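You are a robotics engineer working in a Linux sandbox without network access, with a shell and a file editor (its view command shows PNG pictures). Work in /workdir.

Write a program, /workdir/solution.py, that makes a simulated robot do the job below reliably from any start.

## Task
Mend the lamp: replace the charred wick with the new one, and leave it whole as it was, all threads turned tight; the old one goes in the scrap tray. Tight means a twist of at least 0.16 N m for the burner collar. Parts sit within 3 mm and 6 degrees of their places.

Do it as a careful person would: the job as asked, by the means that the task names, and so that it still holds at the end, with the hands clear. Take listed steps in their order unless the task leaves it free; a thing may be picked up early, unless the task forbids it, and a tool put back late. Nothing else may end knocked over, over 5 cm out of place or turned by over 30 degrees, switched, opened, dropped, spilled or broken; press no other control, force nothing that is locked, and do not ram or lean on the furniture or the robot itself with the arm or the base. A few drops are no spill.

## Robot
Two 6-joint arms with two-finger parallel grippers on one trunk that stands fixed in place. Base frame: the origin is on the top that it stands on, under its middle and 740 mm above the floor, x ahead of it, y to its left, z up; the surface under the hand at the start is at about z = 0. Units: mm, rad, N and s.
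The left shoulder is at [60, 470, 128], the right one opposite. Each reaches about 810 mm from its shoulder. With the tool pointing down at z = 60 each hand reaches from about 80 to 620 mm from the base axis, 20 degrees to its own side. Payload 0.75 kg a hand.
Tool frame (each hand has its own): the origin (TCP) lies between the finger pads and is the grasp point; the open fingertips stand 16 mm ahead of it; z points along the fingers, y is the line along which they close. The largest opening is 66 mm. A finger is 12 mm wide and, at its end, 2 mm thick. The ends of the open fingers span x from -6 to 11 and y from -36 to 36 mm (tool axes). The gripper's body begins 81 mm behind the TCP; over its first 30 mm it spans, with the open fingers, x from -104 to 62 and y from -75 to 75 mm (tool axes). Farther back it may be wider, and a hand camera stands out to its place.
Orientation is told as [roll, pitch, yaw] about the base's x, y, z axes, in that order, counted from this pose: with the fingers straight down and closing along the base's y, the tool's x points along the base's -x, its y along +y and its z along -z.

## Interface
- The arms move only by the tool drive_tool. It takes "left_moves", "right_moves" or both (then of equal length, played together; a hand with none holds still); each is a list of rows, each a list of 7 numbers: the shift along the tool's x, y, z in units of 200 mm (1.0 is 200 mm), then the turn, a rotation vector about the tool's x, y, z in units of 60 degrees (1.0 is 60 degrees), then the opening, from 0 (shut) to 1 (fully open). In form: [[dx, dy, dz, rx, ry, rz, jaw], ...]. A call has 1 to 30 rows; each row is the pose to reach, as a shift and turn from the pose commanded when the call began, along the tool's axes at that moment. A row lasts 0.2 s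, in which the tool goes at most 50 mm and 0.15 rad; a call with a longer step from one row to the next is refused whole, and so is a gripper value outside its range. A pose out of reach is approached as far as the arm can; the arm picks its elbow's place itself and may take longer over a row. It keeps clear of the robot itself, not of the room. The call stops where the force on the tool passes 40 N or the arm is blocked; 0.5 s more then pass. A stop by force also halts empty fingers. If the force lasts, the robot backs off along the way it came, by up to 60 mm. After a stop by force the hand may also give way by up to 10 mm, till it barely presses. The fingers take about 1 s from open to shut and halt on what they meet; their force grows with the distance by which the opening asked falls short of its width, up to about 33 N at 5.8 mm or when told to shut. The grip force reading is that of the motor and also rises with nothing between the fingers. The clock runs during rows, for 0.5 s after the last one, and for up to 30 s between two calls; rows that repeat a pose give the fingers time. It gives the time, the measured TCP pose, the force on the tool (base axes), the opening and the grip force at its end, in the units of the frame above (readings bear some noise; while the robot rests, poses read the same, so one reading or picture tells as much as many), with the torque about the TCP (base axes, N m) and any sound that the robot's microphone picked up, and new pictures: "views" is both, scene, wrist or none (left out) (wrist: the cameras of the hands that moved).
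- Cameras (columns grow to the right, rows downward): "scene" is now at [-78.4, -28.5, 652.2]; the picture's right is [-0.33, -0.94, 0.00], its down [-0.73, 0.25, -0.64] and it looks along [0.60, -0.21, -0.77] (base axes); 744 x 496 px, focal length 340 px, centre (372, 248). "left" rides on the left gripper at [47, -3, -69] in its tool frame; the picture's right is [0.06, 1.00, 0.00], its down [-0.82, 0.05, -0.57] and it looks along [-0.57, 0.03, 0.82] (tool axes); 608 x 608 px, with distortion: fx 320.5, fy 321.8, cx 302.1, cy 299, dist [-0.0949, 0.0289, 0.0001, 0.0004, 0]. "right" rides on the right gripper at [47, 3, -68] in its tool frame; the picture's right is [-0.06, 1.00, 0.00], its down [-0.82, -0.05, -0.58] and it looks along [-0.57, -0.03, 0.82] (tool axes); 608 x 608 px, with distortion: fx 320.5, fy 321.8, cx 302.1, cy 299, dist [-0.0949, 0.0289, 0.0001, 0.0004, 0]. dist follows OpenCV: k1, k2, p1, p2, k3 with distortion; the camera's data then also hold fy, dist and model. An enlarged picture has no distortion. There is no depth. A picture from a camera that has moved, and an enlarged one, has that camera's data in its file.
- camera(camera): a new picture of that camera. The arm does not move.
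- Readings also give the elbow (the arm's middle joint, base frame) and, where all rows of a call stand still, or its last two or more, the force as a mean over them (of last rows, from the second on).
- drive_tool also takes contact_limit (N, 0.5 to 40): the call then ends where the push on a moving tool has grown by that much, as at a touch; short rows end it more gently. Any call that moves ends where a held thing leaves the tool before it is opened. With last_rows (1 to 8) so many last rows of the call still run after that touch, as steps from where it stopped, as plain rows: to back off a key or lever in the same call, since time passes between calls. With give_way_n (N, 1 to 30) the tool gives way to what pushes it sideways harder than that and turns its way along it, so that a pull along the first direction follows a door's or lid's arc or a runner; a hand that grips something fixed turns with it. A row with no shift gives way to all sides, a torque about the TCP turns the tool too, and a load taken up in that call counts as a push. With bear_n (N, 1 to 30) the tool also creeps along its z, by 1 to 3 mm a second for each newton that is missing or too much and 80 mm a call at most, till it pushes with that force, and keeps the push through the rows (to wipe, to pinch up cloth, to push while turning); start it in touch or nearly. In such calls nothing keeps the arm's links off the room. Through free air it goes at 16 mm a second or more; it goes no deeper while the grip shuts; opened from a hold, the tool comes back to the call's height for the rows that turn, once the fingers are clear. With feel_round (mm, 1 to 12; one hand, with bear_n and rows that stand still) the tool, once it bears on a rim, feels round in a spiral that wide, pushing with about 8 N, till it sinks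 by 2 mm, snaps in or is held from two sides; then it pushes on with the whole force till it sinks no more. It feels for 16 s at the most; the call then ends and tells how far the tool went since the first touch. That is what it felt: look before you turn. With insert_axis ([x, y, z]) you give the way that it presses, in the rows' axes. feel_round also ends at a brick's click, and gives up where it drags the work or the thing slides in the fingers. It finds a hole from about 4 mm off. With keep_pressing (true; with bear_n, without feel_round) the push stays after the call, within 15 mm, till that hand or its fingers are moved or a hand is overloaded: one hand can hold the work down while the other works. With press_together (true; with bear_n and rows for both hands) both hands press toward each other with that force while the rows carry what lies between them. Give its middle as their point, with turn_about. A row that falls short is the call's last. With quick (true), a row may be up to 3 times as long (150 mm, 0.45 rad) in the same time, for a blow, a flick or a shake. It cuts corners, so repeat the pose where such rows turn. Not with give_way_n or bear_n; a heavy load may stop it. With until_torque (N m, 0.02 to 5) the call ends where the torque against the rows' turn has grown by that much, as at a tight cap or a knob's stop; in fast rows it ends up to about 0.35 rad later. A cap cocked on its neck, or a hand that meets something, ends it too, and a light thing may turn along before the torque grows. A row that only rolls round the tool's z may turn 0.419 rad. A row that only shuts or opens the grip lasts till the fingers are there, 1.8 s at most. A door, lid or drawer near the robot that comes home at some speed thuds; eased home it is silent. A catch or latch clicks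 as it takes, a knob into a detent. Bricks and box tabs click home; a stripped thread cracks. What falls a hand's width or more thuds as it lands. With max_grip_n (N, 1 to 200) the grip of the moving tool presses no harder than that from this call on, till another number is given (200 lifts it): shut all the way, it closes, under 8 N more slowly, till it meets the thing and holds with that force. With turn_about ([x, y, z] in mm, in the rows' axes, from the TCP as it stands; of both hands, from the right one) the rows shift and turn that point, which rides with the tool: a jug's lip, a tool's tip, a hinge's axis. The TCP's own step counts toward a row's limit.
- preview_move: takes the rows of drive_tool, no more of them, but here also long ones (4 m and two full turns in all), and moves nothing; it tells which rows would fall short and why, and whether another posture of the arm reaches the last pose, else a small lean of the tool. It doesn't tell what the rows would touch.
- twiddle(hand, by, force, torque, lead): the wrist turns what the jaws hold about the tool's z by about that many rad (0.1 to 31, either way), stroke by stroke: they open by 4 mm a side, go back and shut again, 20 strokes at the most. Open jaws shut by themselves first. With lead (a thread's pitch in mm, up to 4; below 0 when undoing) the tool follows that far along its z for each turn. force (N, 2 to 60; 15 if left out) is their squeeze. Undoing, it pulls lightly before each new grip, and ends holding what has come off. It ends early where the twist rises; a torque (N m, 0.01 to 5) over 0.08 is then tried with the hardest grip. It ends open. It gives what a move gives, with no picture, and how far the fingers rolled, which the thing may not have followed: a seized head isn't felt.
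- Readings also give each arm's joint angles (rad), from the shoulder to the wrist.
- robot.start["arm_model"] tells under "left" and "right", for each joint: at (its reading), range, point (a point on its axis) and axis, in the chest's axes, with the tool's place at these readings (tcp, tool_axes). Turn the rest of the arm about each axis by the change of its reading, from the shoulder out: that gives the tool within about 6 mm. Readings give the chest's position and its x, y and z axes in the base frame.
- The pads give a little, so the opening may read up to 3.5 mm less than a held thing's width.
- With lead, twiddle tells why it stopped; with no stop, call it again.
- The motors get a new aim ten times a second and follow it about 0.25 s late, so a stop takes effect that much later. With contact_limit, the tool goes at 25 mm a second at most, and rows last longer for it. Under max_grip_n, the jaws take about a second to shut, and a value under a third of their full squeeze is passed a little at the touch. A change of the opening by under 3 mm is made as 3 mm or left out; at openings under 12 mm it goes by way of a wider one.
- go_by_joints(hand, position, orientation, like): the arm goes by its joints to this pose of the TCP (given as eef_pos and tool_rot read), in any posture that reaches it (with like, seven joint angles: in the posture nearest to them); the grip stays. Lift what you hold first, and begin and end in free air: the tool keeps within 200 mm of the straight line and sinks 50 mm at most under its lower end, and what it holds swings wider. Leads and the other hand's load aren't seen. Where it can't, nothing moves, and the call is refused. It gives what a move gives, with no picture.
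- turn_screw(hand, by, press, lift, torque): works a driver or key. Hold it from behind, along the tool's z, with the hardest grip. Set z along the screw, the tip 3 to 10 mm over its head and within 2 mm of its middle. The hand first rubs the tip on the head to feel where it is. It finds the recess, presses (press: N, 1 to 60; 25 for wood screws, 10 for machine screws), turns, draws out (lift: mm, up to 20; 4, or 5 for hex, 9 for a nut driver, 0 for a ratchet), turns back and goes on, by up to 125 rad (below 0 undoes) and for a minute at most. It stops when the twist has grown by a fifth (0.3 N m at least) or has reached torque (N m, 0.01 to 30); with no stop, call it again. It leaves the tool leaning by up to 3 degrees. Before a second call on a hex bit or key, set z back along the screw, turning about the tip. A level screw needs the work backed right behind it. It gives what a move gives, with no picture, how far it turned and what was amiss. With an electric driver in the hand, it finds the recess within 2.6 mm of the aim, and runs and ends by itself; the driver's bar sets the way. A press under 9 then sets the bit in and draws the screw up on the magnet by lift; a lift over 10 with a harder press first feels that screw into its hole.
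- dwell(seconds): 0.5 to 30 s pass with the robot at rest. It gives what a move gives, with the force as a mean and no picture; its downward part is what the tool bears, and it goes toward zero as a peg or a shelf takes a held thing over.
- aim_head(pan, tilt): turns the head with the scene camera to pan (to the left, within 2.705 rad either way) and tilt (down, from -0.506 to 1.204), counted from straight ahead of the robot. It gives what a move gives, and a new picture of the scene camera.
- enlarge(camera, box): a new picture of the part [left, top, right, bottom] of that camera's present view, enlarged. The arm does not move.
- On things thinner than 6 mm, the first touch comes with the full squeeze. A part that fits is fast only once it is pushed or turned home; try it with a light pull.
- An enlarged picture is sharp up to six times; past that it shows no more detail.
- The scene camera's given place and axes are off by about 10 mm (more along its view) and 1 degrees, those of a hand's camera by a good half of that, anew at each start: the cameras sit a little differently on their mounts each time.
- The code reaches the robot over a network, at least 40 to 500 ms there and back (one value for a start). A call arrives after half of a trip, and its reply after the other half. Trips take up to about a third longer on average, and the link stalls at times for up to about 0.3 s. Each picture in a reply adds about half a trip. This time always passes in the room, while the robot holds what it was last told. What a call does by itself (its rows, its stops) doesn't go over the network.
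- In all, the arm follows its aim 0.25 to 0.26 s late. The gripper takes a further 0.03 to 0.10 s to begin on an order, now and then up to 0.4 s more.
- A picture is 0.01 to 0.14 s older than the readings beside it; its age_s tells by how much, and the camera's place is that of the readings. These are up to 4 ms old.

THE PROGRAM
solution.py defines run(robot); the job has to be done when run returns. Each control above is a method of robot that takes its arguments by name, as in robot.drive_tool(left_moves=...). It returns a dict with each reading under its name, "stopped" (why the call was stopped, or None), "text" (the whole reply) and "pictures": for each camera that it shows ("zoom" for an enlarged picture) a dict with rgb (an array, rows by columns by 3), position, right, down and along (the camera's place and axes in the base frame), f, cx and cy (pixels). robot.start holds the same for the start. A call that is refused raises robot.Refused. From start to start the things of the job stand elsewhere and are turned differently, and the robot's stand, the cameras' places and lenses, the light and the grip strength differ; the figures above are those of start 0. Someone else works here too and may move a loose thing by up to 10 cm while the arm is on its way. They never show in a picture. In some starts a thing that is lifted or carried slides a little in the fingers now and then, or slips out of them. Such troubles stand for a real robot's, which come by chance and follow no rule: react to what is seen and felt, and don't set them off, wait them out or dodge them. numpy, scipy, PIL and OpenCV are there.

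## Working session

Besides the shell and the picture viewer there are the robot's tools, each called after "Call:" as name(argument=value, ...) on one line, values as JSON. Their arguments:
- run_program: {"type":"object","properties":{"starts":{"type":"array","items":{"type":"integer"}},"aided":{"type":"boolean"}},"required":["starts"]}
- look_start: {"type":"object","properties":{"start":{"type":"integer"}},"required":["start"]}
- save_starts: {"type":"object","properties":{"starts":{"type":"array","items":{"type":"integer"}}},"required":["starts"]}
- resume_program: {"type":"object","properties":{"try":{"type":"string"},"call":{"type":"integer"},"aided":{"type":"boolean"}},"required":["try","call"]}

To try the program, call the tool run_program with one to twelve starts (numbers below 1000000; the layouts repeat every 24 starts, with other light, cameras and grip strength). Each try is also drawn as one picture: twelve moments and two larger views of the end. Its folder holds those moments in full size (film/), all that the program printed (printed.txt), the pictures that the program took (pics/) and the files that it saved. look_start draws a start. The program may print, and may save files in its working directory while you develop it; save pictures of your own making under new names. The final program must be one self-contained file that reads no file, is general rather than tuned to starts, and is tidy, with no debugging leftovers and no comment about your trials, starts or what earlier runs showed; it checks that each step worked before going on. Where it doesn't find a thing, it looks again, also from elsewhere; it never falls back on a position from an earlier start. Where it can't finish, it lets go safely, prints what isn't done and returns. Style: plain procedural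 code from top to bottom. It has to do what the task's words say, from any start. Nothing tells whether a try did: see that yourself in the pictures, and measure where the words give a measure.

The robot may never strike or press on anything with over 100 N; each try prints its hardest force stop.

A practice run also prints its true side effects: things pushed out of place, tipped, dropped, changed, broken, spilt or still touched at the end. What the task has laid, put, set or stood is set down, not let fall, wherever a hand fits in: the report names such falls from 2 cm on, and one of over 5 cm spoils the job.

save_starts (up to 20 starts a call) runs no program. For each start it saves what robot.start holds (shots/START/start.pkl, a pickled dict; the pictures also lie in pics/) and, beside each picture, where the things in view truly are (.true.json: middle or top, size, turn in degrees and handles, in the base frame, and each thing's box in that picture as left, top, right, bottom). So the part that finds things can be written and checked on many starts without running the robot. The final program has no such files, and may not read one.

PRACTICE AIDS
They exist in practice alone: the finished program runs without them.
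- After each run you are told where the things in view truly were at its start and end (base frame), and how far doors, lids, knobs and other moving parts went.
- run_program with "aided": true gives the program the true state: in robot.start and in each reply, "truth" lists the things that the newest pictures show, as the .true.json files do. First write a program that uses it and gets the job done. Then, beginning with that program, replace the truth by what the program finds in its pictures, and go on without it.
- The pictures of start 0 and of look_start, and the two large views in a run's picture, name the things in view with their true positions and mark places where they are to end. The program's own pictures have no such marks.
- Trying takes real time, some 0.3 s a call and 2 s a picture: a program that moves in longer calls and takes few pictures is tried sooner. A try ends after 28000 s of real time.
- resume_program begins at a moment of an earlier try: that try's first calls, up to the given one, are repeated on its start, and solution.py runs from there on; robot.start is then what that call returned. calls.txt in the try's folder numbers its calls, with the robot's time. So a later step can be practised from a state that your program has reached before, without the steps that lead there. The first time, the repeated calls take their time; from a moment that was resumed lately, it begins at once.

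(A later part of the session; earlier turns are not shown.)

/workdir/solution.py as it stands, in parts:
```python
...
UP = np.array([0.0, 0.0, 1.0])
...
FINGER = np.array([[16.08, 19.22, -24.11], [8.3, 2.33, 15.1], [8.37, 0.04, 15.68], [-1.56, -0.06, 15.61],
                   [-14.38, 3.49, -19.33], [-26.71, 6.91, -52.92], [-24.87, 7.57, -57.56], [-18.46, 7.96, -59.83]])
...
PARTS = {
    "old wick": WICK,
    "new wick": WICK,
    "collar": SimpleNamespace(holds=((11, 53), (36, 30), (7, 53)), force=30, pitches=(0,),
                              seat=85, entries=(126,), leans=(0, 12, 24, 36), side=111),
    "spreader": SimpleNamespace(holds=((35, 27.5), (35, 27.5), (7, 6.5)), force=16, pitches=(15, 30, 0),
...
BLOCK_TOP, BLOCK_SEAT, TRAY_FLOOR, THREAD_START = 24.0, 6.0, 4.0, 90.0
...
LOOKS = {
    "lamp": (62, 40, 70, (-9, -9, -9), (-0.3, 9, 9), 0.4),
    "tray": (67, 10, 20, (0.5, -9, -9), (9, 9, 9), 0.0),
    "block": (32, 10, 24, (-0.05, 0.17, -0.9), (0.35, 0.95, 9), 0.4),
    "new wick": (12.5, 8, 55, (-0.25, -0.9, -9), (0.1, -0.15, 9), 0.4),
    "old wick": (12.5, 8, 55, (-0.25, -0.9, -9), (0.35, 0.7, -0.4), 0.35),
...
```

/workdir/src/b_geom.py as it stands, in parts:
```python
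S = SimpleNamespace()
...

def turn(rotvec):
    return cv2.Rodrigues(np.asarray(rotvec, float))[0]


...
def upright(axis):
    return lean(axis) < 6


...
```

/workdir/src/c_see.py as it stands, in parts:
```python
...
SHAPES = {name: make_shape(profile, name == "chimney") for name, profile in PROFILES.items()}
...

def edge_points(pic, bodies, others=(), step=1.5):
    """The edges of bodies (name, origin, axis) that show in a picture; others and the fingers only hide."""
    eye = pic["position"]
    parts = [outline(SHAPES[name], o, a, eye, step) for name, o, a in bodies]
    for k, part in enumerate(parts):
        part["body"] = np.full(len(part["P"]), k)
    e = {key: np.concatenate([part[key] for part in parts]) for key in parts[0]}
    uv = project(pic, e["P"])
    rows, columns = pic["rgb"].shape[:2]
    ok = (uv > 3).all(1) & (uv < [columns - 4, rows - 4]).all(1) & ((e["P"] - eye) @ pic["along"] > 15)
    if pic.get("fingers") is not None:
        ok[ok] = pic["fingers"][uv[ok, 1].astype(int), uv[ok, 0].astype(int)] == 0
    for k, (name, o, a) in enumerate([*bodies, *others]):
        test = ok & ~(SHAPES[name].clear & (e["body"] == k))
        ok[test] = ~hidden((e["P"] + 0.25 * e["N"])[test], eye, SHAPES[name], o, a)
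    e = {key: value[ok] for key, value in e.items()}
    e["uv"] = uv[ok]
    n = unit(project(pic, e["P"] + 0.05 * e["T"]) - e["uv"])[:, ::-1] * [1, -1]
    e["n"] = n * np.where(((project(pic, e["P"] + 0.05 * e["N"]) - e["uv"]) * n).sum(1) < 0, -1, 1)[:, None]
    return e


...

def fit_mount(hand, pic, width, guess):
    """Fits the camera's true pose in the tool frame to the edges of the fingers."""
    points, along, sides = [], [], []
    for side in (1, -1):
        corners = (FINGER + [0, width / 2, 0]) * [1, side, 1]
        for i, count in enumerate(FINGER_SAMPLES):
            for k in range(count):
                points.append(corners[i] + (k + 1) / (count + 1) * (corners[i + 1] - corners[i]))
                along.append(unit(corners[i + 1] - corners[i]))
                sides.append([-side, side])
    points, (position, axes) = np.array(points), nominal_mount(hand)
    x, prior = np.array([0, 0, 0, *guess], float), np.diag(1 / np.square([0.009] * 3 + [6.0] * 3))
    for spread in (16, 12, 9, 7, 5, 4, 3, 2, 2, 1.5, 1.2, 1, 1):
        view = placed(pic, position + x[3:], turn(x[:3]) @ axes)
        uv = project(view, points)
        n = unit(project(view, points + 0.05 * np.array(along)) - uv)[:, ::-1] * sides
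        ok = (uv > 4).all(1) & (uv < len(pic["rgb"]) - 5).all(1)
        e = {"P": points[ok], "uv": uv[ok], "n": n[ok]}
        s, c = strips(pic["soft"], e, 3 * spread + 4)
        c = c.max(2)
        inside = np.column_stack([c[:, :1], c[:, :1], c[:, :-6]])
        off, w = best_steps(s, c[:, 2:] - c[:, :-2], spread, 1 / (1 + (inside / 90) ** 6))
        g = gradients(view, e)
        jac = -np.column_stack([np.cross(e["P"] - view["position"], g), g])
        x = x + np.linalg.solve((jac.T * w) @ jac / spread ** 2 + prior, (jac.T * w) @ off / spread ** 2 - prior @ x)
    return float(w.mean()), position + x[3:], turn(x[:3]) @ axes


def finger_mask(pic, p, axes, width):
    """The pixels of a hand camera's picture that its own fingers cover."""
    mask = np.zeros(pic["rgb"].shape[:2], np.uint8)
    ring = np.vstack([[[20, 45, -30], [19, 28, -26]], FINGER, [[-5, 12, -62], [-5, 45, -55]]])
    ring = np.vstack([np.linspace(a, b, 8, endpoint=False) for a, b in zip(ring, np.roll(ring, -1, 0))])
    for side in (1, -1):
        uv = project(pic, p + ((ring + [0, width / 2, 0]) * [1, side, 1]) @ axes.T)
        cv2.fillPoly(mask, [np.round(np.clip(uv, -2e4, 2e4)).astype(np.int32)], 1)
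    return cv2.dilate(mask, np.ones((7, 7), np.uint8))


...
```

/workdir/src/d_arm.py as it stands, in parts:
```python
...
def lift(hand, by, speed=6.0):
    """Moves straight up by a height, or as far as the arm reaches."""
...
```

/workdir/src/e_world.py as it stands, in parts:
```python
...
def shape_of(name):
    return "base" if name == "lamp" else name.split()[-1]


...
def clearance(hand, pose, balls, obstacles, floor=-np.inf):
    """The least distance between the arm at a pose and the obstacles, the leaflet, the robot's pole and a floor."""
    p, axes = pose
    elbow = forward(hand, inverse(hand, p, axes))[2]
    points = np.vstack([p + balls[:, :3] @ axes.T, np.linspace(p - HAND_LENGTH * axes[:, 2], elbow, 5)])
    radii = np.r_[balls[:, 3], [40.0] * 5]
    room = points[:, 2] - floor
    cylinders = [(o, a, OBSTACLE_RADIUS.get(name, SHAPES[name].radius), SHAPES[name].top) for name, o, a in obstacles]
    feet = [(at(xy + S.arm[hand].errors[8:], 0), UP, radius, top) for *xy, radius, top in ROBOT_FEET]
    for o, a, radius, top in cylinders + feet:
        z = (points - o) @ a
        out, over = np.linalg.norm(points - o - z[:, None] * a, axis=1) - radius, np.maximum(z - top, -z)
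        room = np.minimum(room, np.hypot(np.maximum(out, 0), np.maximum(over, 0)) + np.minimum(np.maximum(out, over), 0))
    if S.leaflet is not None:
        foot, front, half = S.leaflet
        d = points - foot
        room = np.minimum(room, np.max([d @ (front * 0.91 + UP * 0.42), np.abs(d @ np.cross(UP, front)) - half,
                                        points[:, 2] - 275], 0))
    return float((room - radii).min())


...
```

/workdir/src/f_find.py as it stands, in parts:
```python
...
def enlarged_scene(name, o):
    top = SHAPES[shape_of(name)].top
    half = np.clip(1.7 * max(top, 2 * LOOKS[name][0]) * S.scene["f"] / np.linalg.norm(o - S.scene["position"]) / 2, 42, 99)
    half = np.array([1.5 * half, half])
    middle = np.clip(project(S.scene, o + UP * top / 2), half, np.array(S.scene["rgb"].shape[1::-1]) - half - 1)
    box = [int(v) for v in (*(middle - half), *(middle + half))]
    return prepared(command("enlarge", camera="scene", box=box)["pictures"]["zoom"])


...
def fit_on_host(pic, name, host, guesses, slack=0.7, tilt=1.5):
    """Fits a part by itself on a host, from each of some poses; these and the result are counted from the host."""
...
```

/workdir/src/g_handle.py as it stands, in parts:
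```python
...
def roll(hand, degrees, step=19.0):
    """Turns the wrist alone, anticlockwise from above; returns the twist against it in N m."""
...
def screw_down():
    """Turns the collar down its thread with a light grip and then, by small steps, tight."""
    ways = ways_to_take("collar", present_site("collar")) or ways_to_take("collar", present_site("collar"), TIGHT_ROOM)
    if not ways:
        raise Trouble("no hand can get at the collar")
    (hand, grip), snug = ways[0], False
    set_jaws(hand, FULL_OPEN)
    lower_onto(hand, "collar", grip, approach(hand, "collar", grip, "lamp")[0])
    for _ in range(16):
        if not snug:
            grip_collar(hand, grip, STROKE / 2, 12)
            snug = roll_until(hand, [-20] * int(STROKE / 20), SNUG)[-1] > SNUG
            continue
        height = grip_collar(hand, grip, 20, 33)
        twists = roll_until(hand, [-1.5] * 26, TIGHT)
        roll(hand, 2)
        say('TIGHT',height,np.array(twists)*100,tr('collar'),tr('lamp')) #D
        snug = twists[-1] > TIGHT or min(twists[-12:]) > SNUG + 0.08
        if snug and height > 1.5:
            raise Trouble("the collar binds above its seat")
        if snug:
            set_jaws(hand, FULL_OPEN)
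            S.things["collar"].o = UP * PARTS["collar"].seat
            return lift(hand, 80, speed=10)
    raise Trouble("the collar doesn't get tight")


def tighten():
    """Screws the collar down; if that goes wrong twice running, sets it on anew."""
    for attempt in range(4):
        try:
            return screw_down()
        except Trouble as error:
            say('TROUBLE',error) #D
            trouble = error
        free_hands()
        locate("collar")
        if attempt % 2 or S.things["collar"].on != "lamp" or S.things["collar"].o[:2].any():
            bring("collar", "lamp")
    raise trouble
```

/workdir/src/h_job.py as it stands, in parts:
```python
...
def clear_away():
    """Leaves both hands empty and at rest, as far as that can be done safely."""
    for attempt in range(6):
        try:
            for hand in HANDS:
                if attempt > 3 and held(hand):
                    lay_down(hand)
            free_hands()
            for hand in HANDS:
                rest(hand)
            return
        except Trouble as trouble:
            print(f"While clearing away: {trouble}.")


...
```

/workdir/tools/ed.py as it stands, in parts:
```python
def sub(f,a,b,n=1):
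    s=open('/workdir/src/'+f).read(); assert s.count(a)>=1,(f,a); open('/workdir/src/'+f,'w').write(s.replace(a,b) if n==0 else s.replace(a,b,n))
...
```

View /workdir/runs/030_start74/film.png

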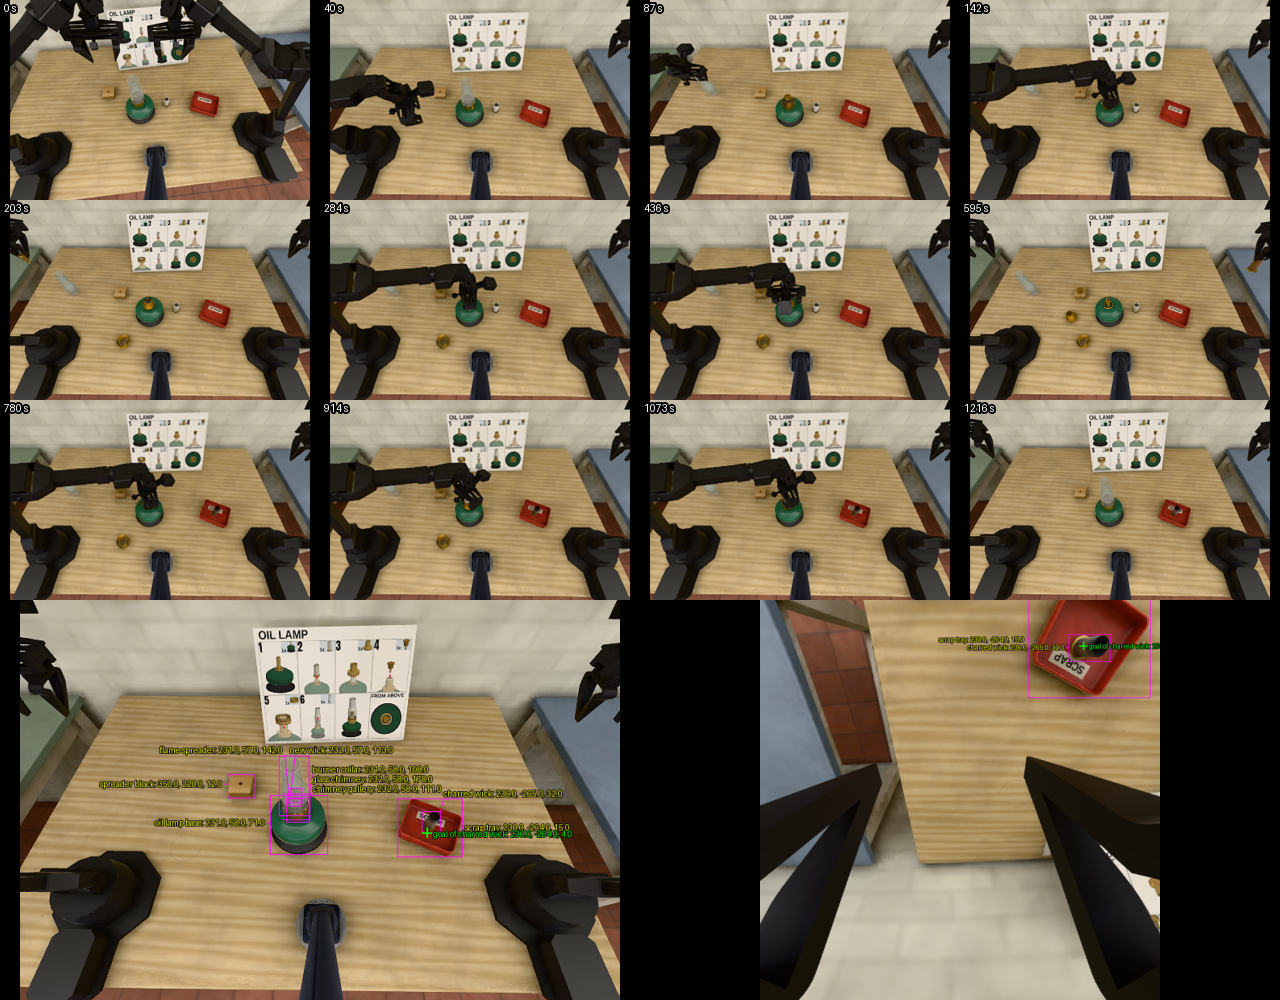

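```bash
cd /workdir/tools; cat > final.sh <<'EOF'
#!/bin/bash
cd /workdir/src; cat a_const.py a2_shapes.py b_geom.py c_see.py d_arm.py e_world.py f_find.py g_handle.py h_job.py | grep -v '#D$' > ../solution.py; python3 -m py_compile ../solution.py
cd /workdir; awk 'length>120{print FILENAME": "FNR": "length": "$0}' solution.py
python3 - <<'P'
import ast,re,builtins,symtable
s=open('/workdir/solution.py').read(); t=ast.parse(s)
top=set()
for n in t.body:
    if isinstance(n,(ast.FunctionDef,ast.ClassDef)): top.add(n.name)
    elif isinstance(n,ast.Assign): top|={x.id for g in n.targets for x in ast.walk(g) if isinstance(x,ast.Name)}
    elif isinstance(n,(ast.Import,ast.ImportFrom)): top|={a.asname or a.name for a in n.names}
loads=[x.id for x in ast.walk(t) if isinstance(x,ast.Name) and isinstance(x.ctx,ast.Load)]
print('unused',[n for n in top if n not in loads and n!='run'])
def walk(tb):
    for y in tb.get_symbols():
        if y.is_global() and y.is_referenced() and y.get_name() not in top and not hasattr(builtins,y.get_name()): print('undefined',tb.get_name(),y.get_name())
    for c in tb.get_children(): walk(c)
walk(symtable.symtable(s,'s','exec'))
for f in ast.walk(t):
    if isinstance(f,ast.FunctionDef):
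        ld={x.id for x in ast.walk(f) if isinstance(x,ast.Name) and isinstance(x.ctx,ast.Load)}
        st={x.id for x in ast.walk(f) if isinstance(x,ast.Name) and isinstance(x.ctx,ast.Store)}|{a.arg for a in f.args.args}
        if st-ld-{'_'}: print('unused local',f.name,st-ld-{'_'})
        if st&top: print('shadows',f.name,st&top)
print(len(s.splitlines()),'lines', 'blank3' if '\n\n\n\n' in s else '')
P
EOF
chmod +x final.sh; ./final.sh
```

```text
solution.py: 603: 121:     At the end a small roll makes the robot take up the last aim exactly, and the leads are eased so that nothing creeps.
solution.py: 786: 121:         room = np.minimum(room, np.hypot(np.maximum(out, 0), np.maximum(over, 0)) + np.minimum(np.maximum(out, over), 0))
solution.py: 876: 122:     return image[np.clip(y, 0, rows - 1), np.clip(x, 0, columns - 1)] * ((x >= 0) & (x < columns) & (y >= 0) & (y < rows))
solution.py: 885: 121:     """1 where a pixel's tints lie within bounds and neither the fingers, the leaflet nor other bodies are in the way."""
solution.py: 907: 124:         ok &= ((places - foot) @ front > 12 + margin) | (np.abs((places - foot) @ np.cross(UP, front)) > half + 60 + margin)
solution.py: 978: 123:     half = np.clip(1.7 * max(top, 2 * LOOKS[name][0]) * S.scene["f"] / np.linalg.norm(o - S.scene["position"]) / 2, 42, 99)
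solution.py: 1230: 123:     """A part's origin and axis in the tool frame when it is gripped so that the hand has this pitch once it is upright."""
solution.py: 1731: 123:     fit = pic and fit_on_host(pic, "collar", "lamp", [(UP * (THREAD_START + rise), UP) for rise in (-2, 1, 4, 7, 10)], 1.5)
unused []
undefined top spin
undefined top back
undefined top pitch
undefined top height
undefined top name
undefined top profile
shadows turn {'rotvec'}
shadows edge_points {'bodies'}
shadows fit_mount {'width'}
shadows finger_mask {'width', 'ring'}
shadows clearance {'over'}
1845 lines 
```

```bash
cd /workdir/tools; cat > /tmp/e7.py <<'EOF'
from ed import *
sub('d_arm.py','''    At the end a small roll makes the robot take up the last aim exactly, and the leads are eased so that nothing creeps.
''','''    At the end a small roll makes the robot take up the last aim exactly; then the leads are eased, lest a joint creep.
''')
sub('e_world.py','''        out, over = np.linalg.norm(points - o - z[:, None] * a, axis=1) - radius, np.maximum(z - top, -z)
        room = np.minimum(room, np.hypot(np.maximum(out, 0), np.maximum(over, 0)) + np.minimum(np.maximum(out, over), 0))
''','''        out = np.array([np.linalg.norm(points - o - z[:, None] * a, axis=1) - radius, np.maximum(z - top, -z)])
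        room = np.minimum(room, np.hypot(*np.maximum(out, 0)) + np.minimum(out.max(0), 0))
''')
sub('f_find.py','''    return image[np.clip(y, 0, rows - 1), np.clip(x, 0, columns - 1)] * ((x >= 0) & (x < columns) & (y >= 0) & (y < rows))
''','''    inside = (x >= 0) & (x < columns) & (y >= 0) & (y < rows)
    return image[np.clip(y, 0, rows - 1), np.clip(x, 0, columns - 1)] * inside
''')
sub('f_find.py','''1 where a pixel's tints lie within bounds and neither the fingers, the leaflet nor other bodies are in the way.''','''1 where a pixel's tints lie within bounds and no finger, leaflet or other body is in the way.''')
sub('f_find.py','''        ok &= ((places - foot) @ front > 12 + margin) | (np.abs((places - foot) @ np.cross(UP, front)) > half + 60 + margin)
''','''        before, beside = (places - foot) @ front, np.abs((places - foot) @ np.cross(UP, front)) - half
        ok &= (before > 12 + margin) | (beside > 60 + margin)
''')
sub('f_find.py','''    top = SHAPES[shape_of(name)].top
    half = np.clip(1.7 * max(top, 2 * LOOKS[name][0]) * S.scene["f"] / np.linalg.norm(o - S.scene["position"]) / 2, 42, 99)
    half = np.array([1.5 * half, half])
''','''    """An enlarged head picture of a thing at a place."""
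    top, scale = SHAPES[shape_of(name)].top, S.scene["f"] / np.linalg.norm(o - S.scene["position"])
    half = np.clip(0.85 * max(top, 2 * LOOKS[name][0]) * scale, 42, 99) * np.array([1.5, 1.0])
''')
sub('g_handle.py','''A part's origin and axis in the tool frame when it is gripped so that the hand has this pitch once it is upright.''','''A part's pose in the tool frame, gripped so that the hand has this pitch once the part is upright.''')
sub('g_handle.py','''    fit = pic and fit_on_host(pic, "collar", "lamp", [(UP * (THREAD_START + rise), UP) for rise in (-2, 1, 4, 7, 10)], 1.5)
''','''    guesses = [(UP * (THREAD_START + rise), UP) for rise in (-2, 1, 4, 7, 10)]
    fit = pic and fit_on_host(pic, "collar", "lamp", guesses, 1.5)
''')
sub('b_geom.py','''def turn(rotvec):
    return cv2.Rodrigues(np.asarray(rotvec, float))[0]''','''def turn(vector):
    return cv2.Rodrigues(np.asarray(vector, float))[0]''')
sub('c_see.py','def edge_points(pic, bodies, others=(), step=1.5):','def edge_points(pic, shown, others=(), step=1.5):')
sub('c_see.py','The edges of bodies (name, origin, axis) that show in a picture; others and the fingers only hide.','The edges that bodies (name, origin, axis) show in a picture; other bodies and the fingers only hide.')
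sub('c_see.py','for name, o, a in bodies]','for name, o, a in shown]')
sub('c_see.py','enumerate([*bodies, *others])','enumerate([*shown, *others])')
sub('c_see.py','def fit_mount(hand, pic, width, guess):','def fit_mount(hand, pic, opening, guess):')
sub('c_see.py','corners = (FINGER + [0, width / 2, 0])','corners = (FINGER + [0, opening / 2, 0])')
sub('c_see.py','def finger_mask(pic, p, axes, width):','def finger_mask(pic, p, axes, opening):')
sub('c_see.py','''    ring = np.vstack([[[20, 45, -30], [19, 28, -26]], FINGER, [[-5, 12, -62], [-5, 45, -55]]])
    ring = np.vstack([np.linspace(a, b, 8, endpoint=False) for a, b in zip(ring, np.roll(ring, -1, 0))])
''','''    corners = np.vstack([[[20, 45, -30], [19, 28, -26]], FINGER, [[-5, 12, -62], [-5, 45, -55]]])
    border = np.vstack([np.linspace(a, b, 8, endpoint=False) for a, b in zip(corners, np.roll(corners, -1, 0))])
''')
sub('c_see.py','((ring + [0, width / 2, 0])','((border + [0, opening / 2, 0])')
sub('g_handle.py','''            S.things["collar"].o = UP * PARTS["collar"].seat
            return lift(hand, 80, speed=10)
''','''            S.things["collar"].o = UP * PARTS["collar"].seat
            lift(hand, 80, speed=10)
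            return twists[-1]
''')
sub('g_handle.py','''and then, by small steps, tight."""''','''and then, by small steps, tight; returns the twist."""''')
sub('g_handle.py','''"""Screws the collar down; if that goes wrong twice running, sets it on anew."""''','''"""Screws the collar down and returns the twist; if that goes wrong twice running, sets it on anew."""''')
sub('h_job.py','''                tighten()
''','''                print(f"The collar is turned down with {tighten():.2f} N m.")
''')
sub('h_job.py','''    except Trouble as trouble:
        print(f"Stopped:''','''    except Exception as trouble:
        print(f"Stopped:''')
sub('h_job.py','''        except Trouble as trouble:
            print(f"While clearing''','''        except Exception as trouble:
            print(f"While clearing''')
EOF
PYTHONPATH=$PYTHONPATH:. python3 /tmp/e7.py; ./final.sh | grep -v "undefined top"; python3 p1.py | grep -c FAIL; sed -n '/^# -* the job/,$p' ../solution.py; grep -n "#" ../solution.py | grep -v "# ---" | cut -c1-140
```

```text
unused []
1849 lines 
0
# ---------------------------------------------------------------- the job

STEPS = [
    ("take the chimney off", "chimney", None),
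    ("take the gallery off", "gallery", None),
    ("stand the flame spreader in its block", "spreader", "block"),
    ("unscrew the collar", "collar", None),
    ("put the charred wick in the scrap tray", "old wick", "tray"),
    ("put the new wick on", "new wick", "lamp"),
    ("screw the collar on tight", "collar", "lamp"),
    ("put the flame spreader back", "spreader", "lamp"),
    ("put the gallery back", "gallery", "lamp"),
    ("put the chimney back", "chimney", "lamp"),
]


def clear_away():
    """Leaves both hands empty and at rest, as far as that can be done safely."""
    for attempt in range(6):
        try:
            for hand in HANDS:
                if attempt > 3 and held(hand):
                    lay_down(hand)
            free_hands()
            for hand in HANDS:
                rest(hand)
            return
        except Exception as trouble:
            print(f"While clearing away: {trouble}.")


def run(robot):
    S.robot, S.readings, S.arm, S.things, S.leaflet = robot, robot.start, {}, {}, None
    to_do = list(STEPS)
    try:
        for hand in HANDS:
            set_up_arm(hand)
            calibrate_mount(hand)
        survey()
        while to_do:
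            _, name, goal = to_do[0]
            bring(name, goal)
            if (name, goal) == ("collar", "lamp"):
                print(f"The collar is turned down with {tighten():.2f} N m.")
            to_do.pop(0)
    except Exception as trouble:
        print(f"Stopped: {trouble}. Not done: {'; '.join(step[0] for step in to_do)}.")
    else:
        print("The lamp has its new wick and is whole again; the charred wick is in the scrap tray.")
    if len(S.arm) == len(HANDS):
        clear_away()
32:# The collar: the wrist's stroke (degrees) and the twists (N m) at which it is snug, tight and stuck.
35:# Views of a place (mm back from it, height, pitch, spin), and the places round the lamp to which a search goes.
46:# How far each joint's aim has to lead it: for its sag, for its friction, and for both again with the arm's reach.
53:# Outline of one finger in the tool frame, y counted from its pad, and the samples on each edge.
58:# Profiles (radius, height, mark), from the foot up the outside. A mark of 1 is a corner that shows
59:# as a line; -1 begins a stretch that hides other things but gives no edge of its own.
78:# The loose parts: where they are held (height, width) when upright, on their side and upside down; the squeeze; the
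79:# hand's pitches that suit; their height when seated on the lamp; the heights at which their foot has to find its way
80:# over or into something; the leans from which they right themselves on the table; and their lean on their side.
98:# How things look: the radius and the heights of their coloured body, the least and the most of its redness,
99:# warmth and lightness against the table, and the share of their outline that a true fit finds.
```

```bash
cd /workdir && wc -l solution.py && python -c "import ast,sys; ast.parse(open('solution.py').read()); print('ok')" && grep -n "truth\|#D" solution.py | head; ls; ls tools
```

```text
1849 solution.py
ok
__pycache__
old
pics
runs
shots
solution.py
src
start0
tools
view
b1.py
b2.py
ba.py
ba2.py
d1.py
ed.py
final.sh
fr.py
fr2.py
fr3.py
fr4.py
fr5.py
lay.py
lib.py
mk.sh
mont.py
p1.py
q.py
rect.py
rep.sh
s1.py
s2.py
servo.py
state.py
stops.py
t1.py
t10.py
t11.py
t12.py
t13.py
t14.py
t2.py
t3.py
t4.py
t5.py
t6.py
t7.py
t8.py
t9.py
v.py
```

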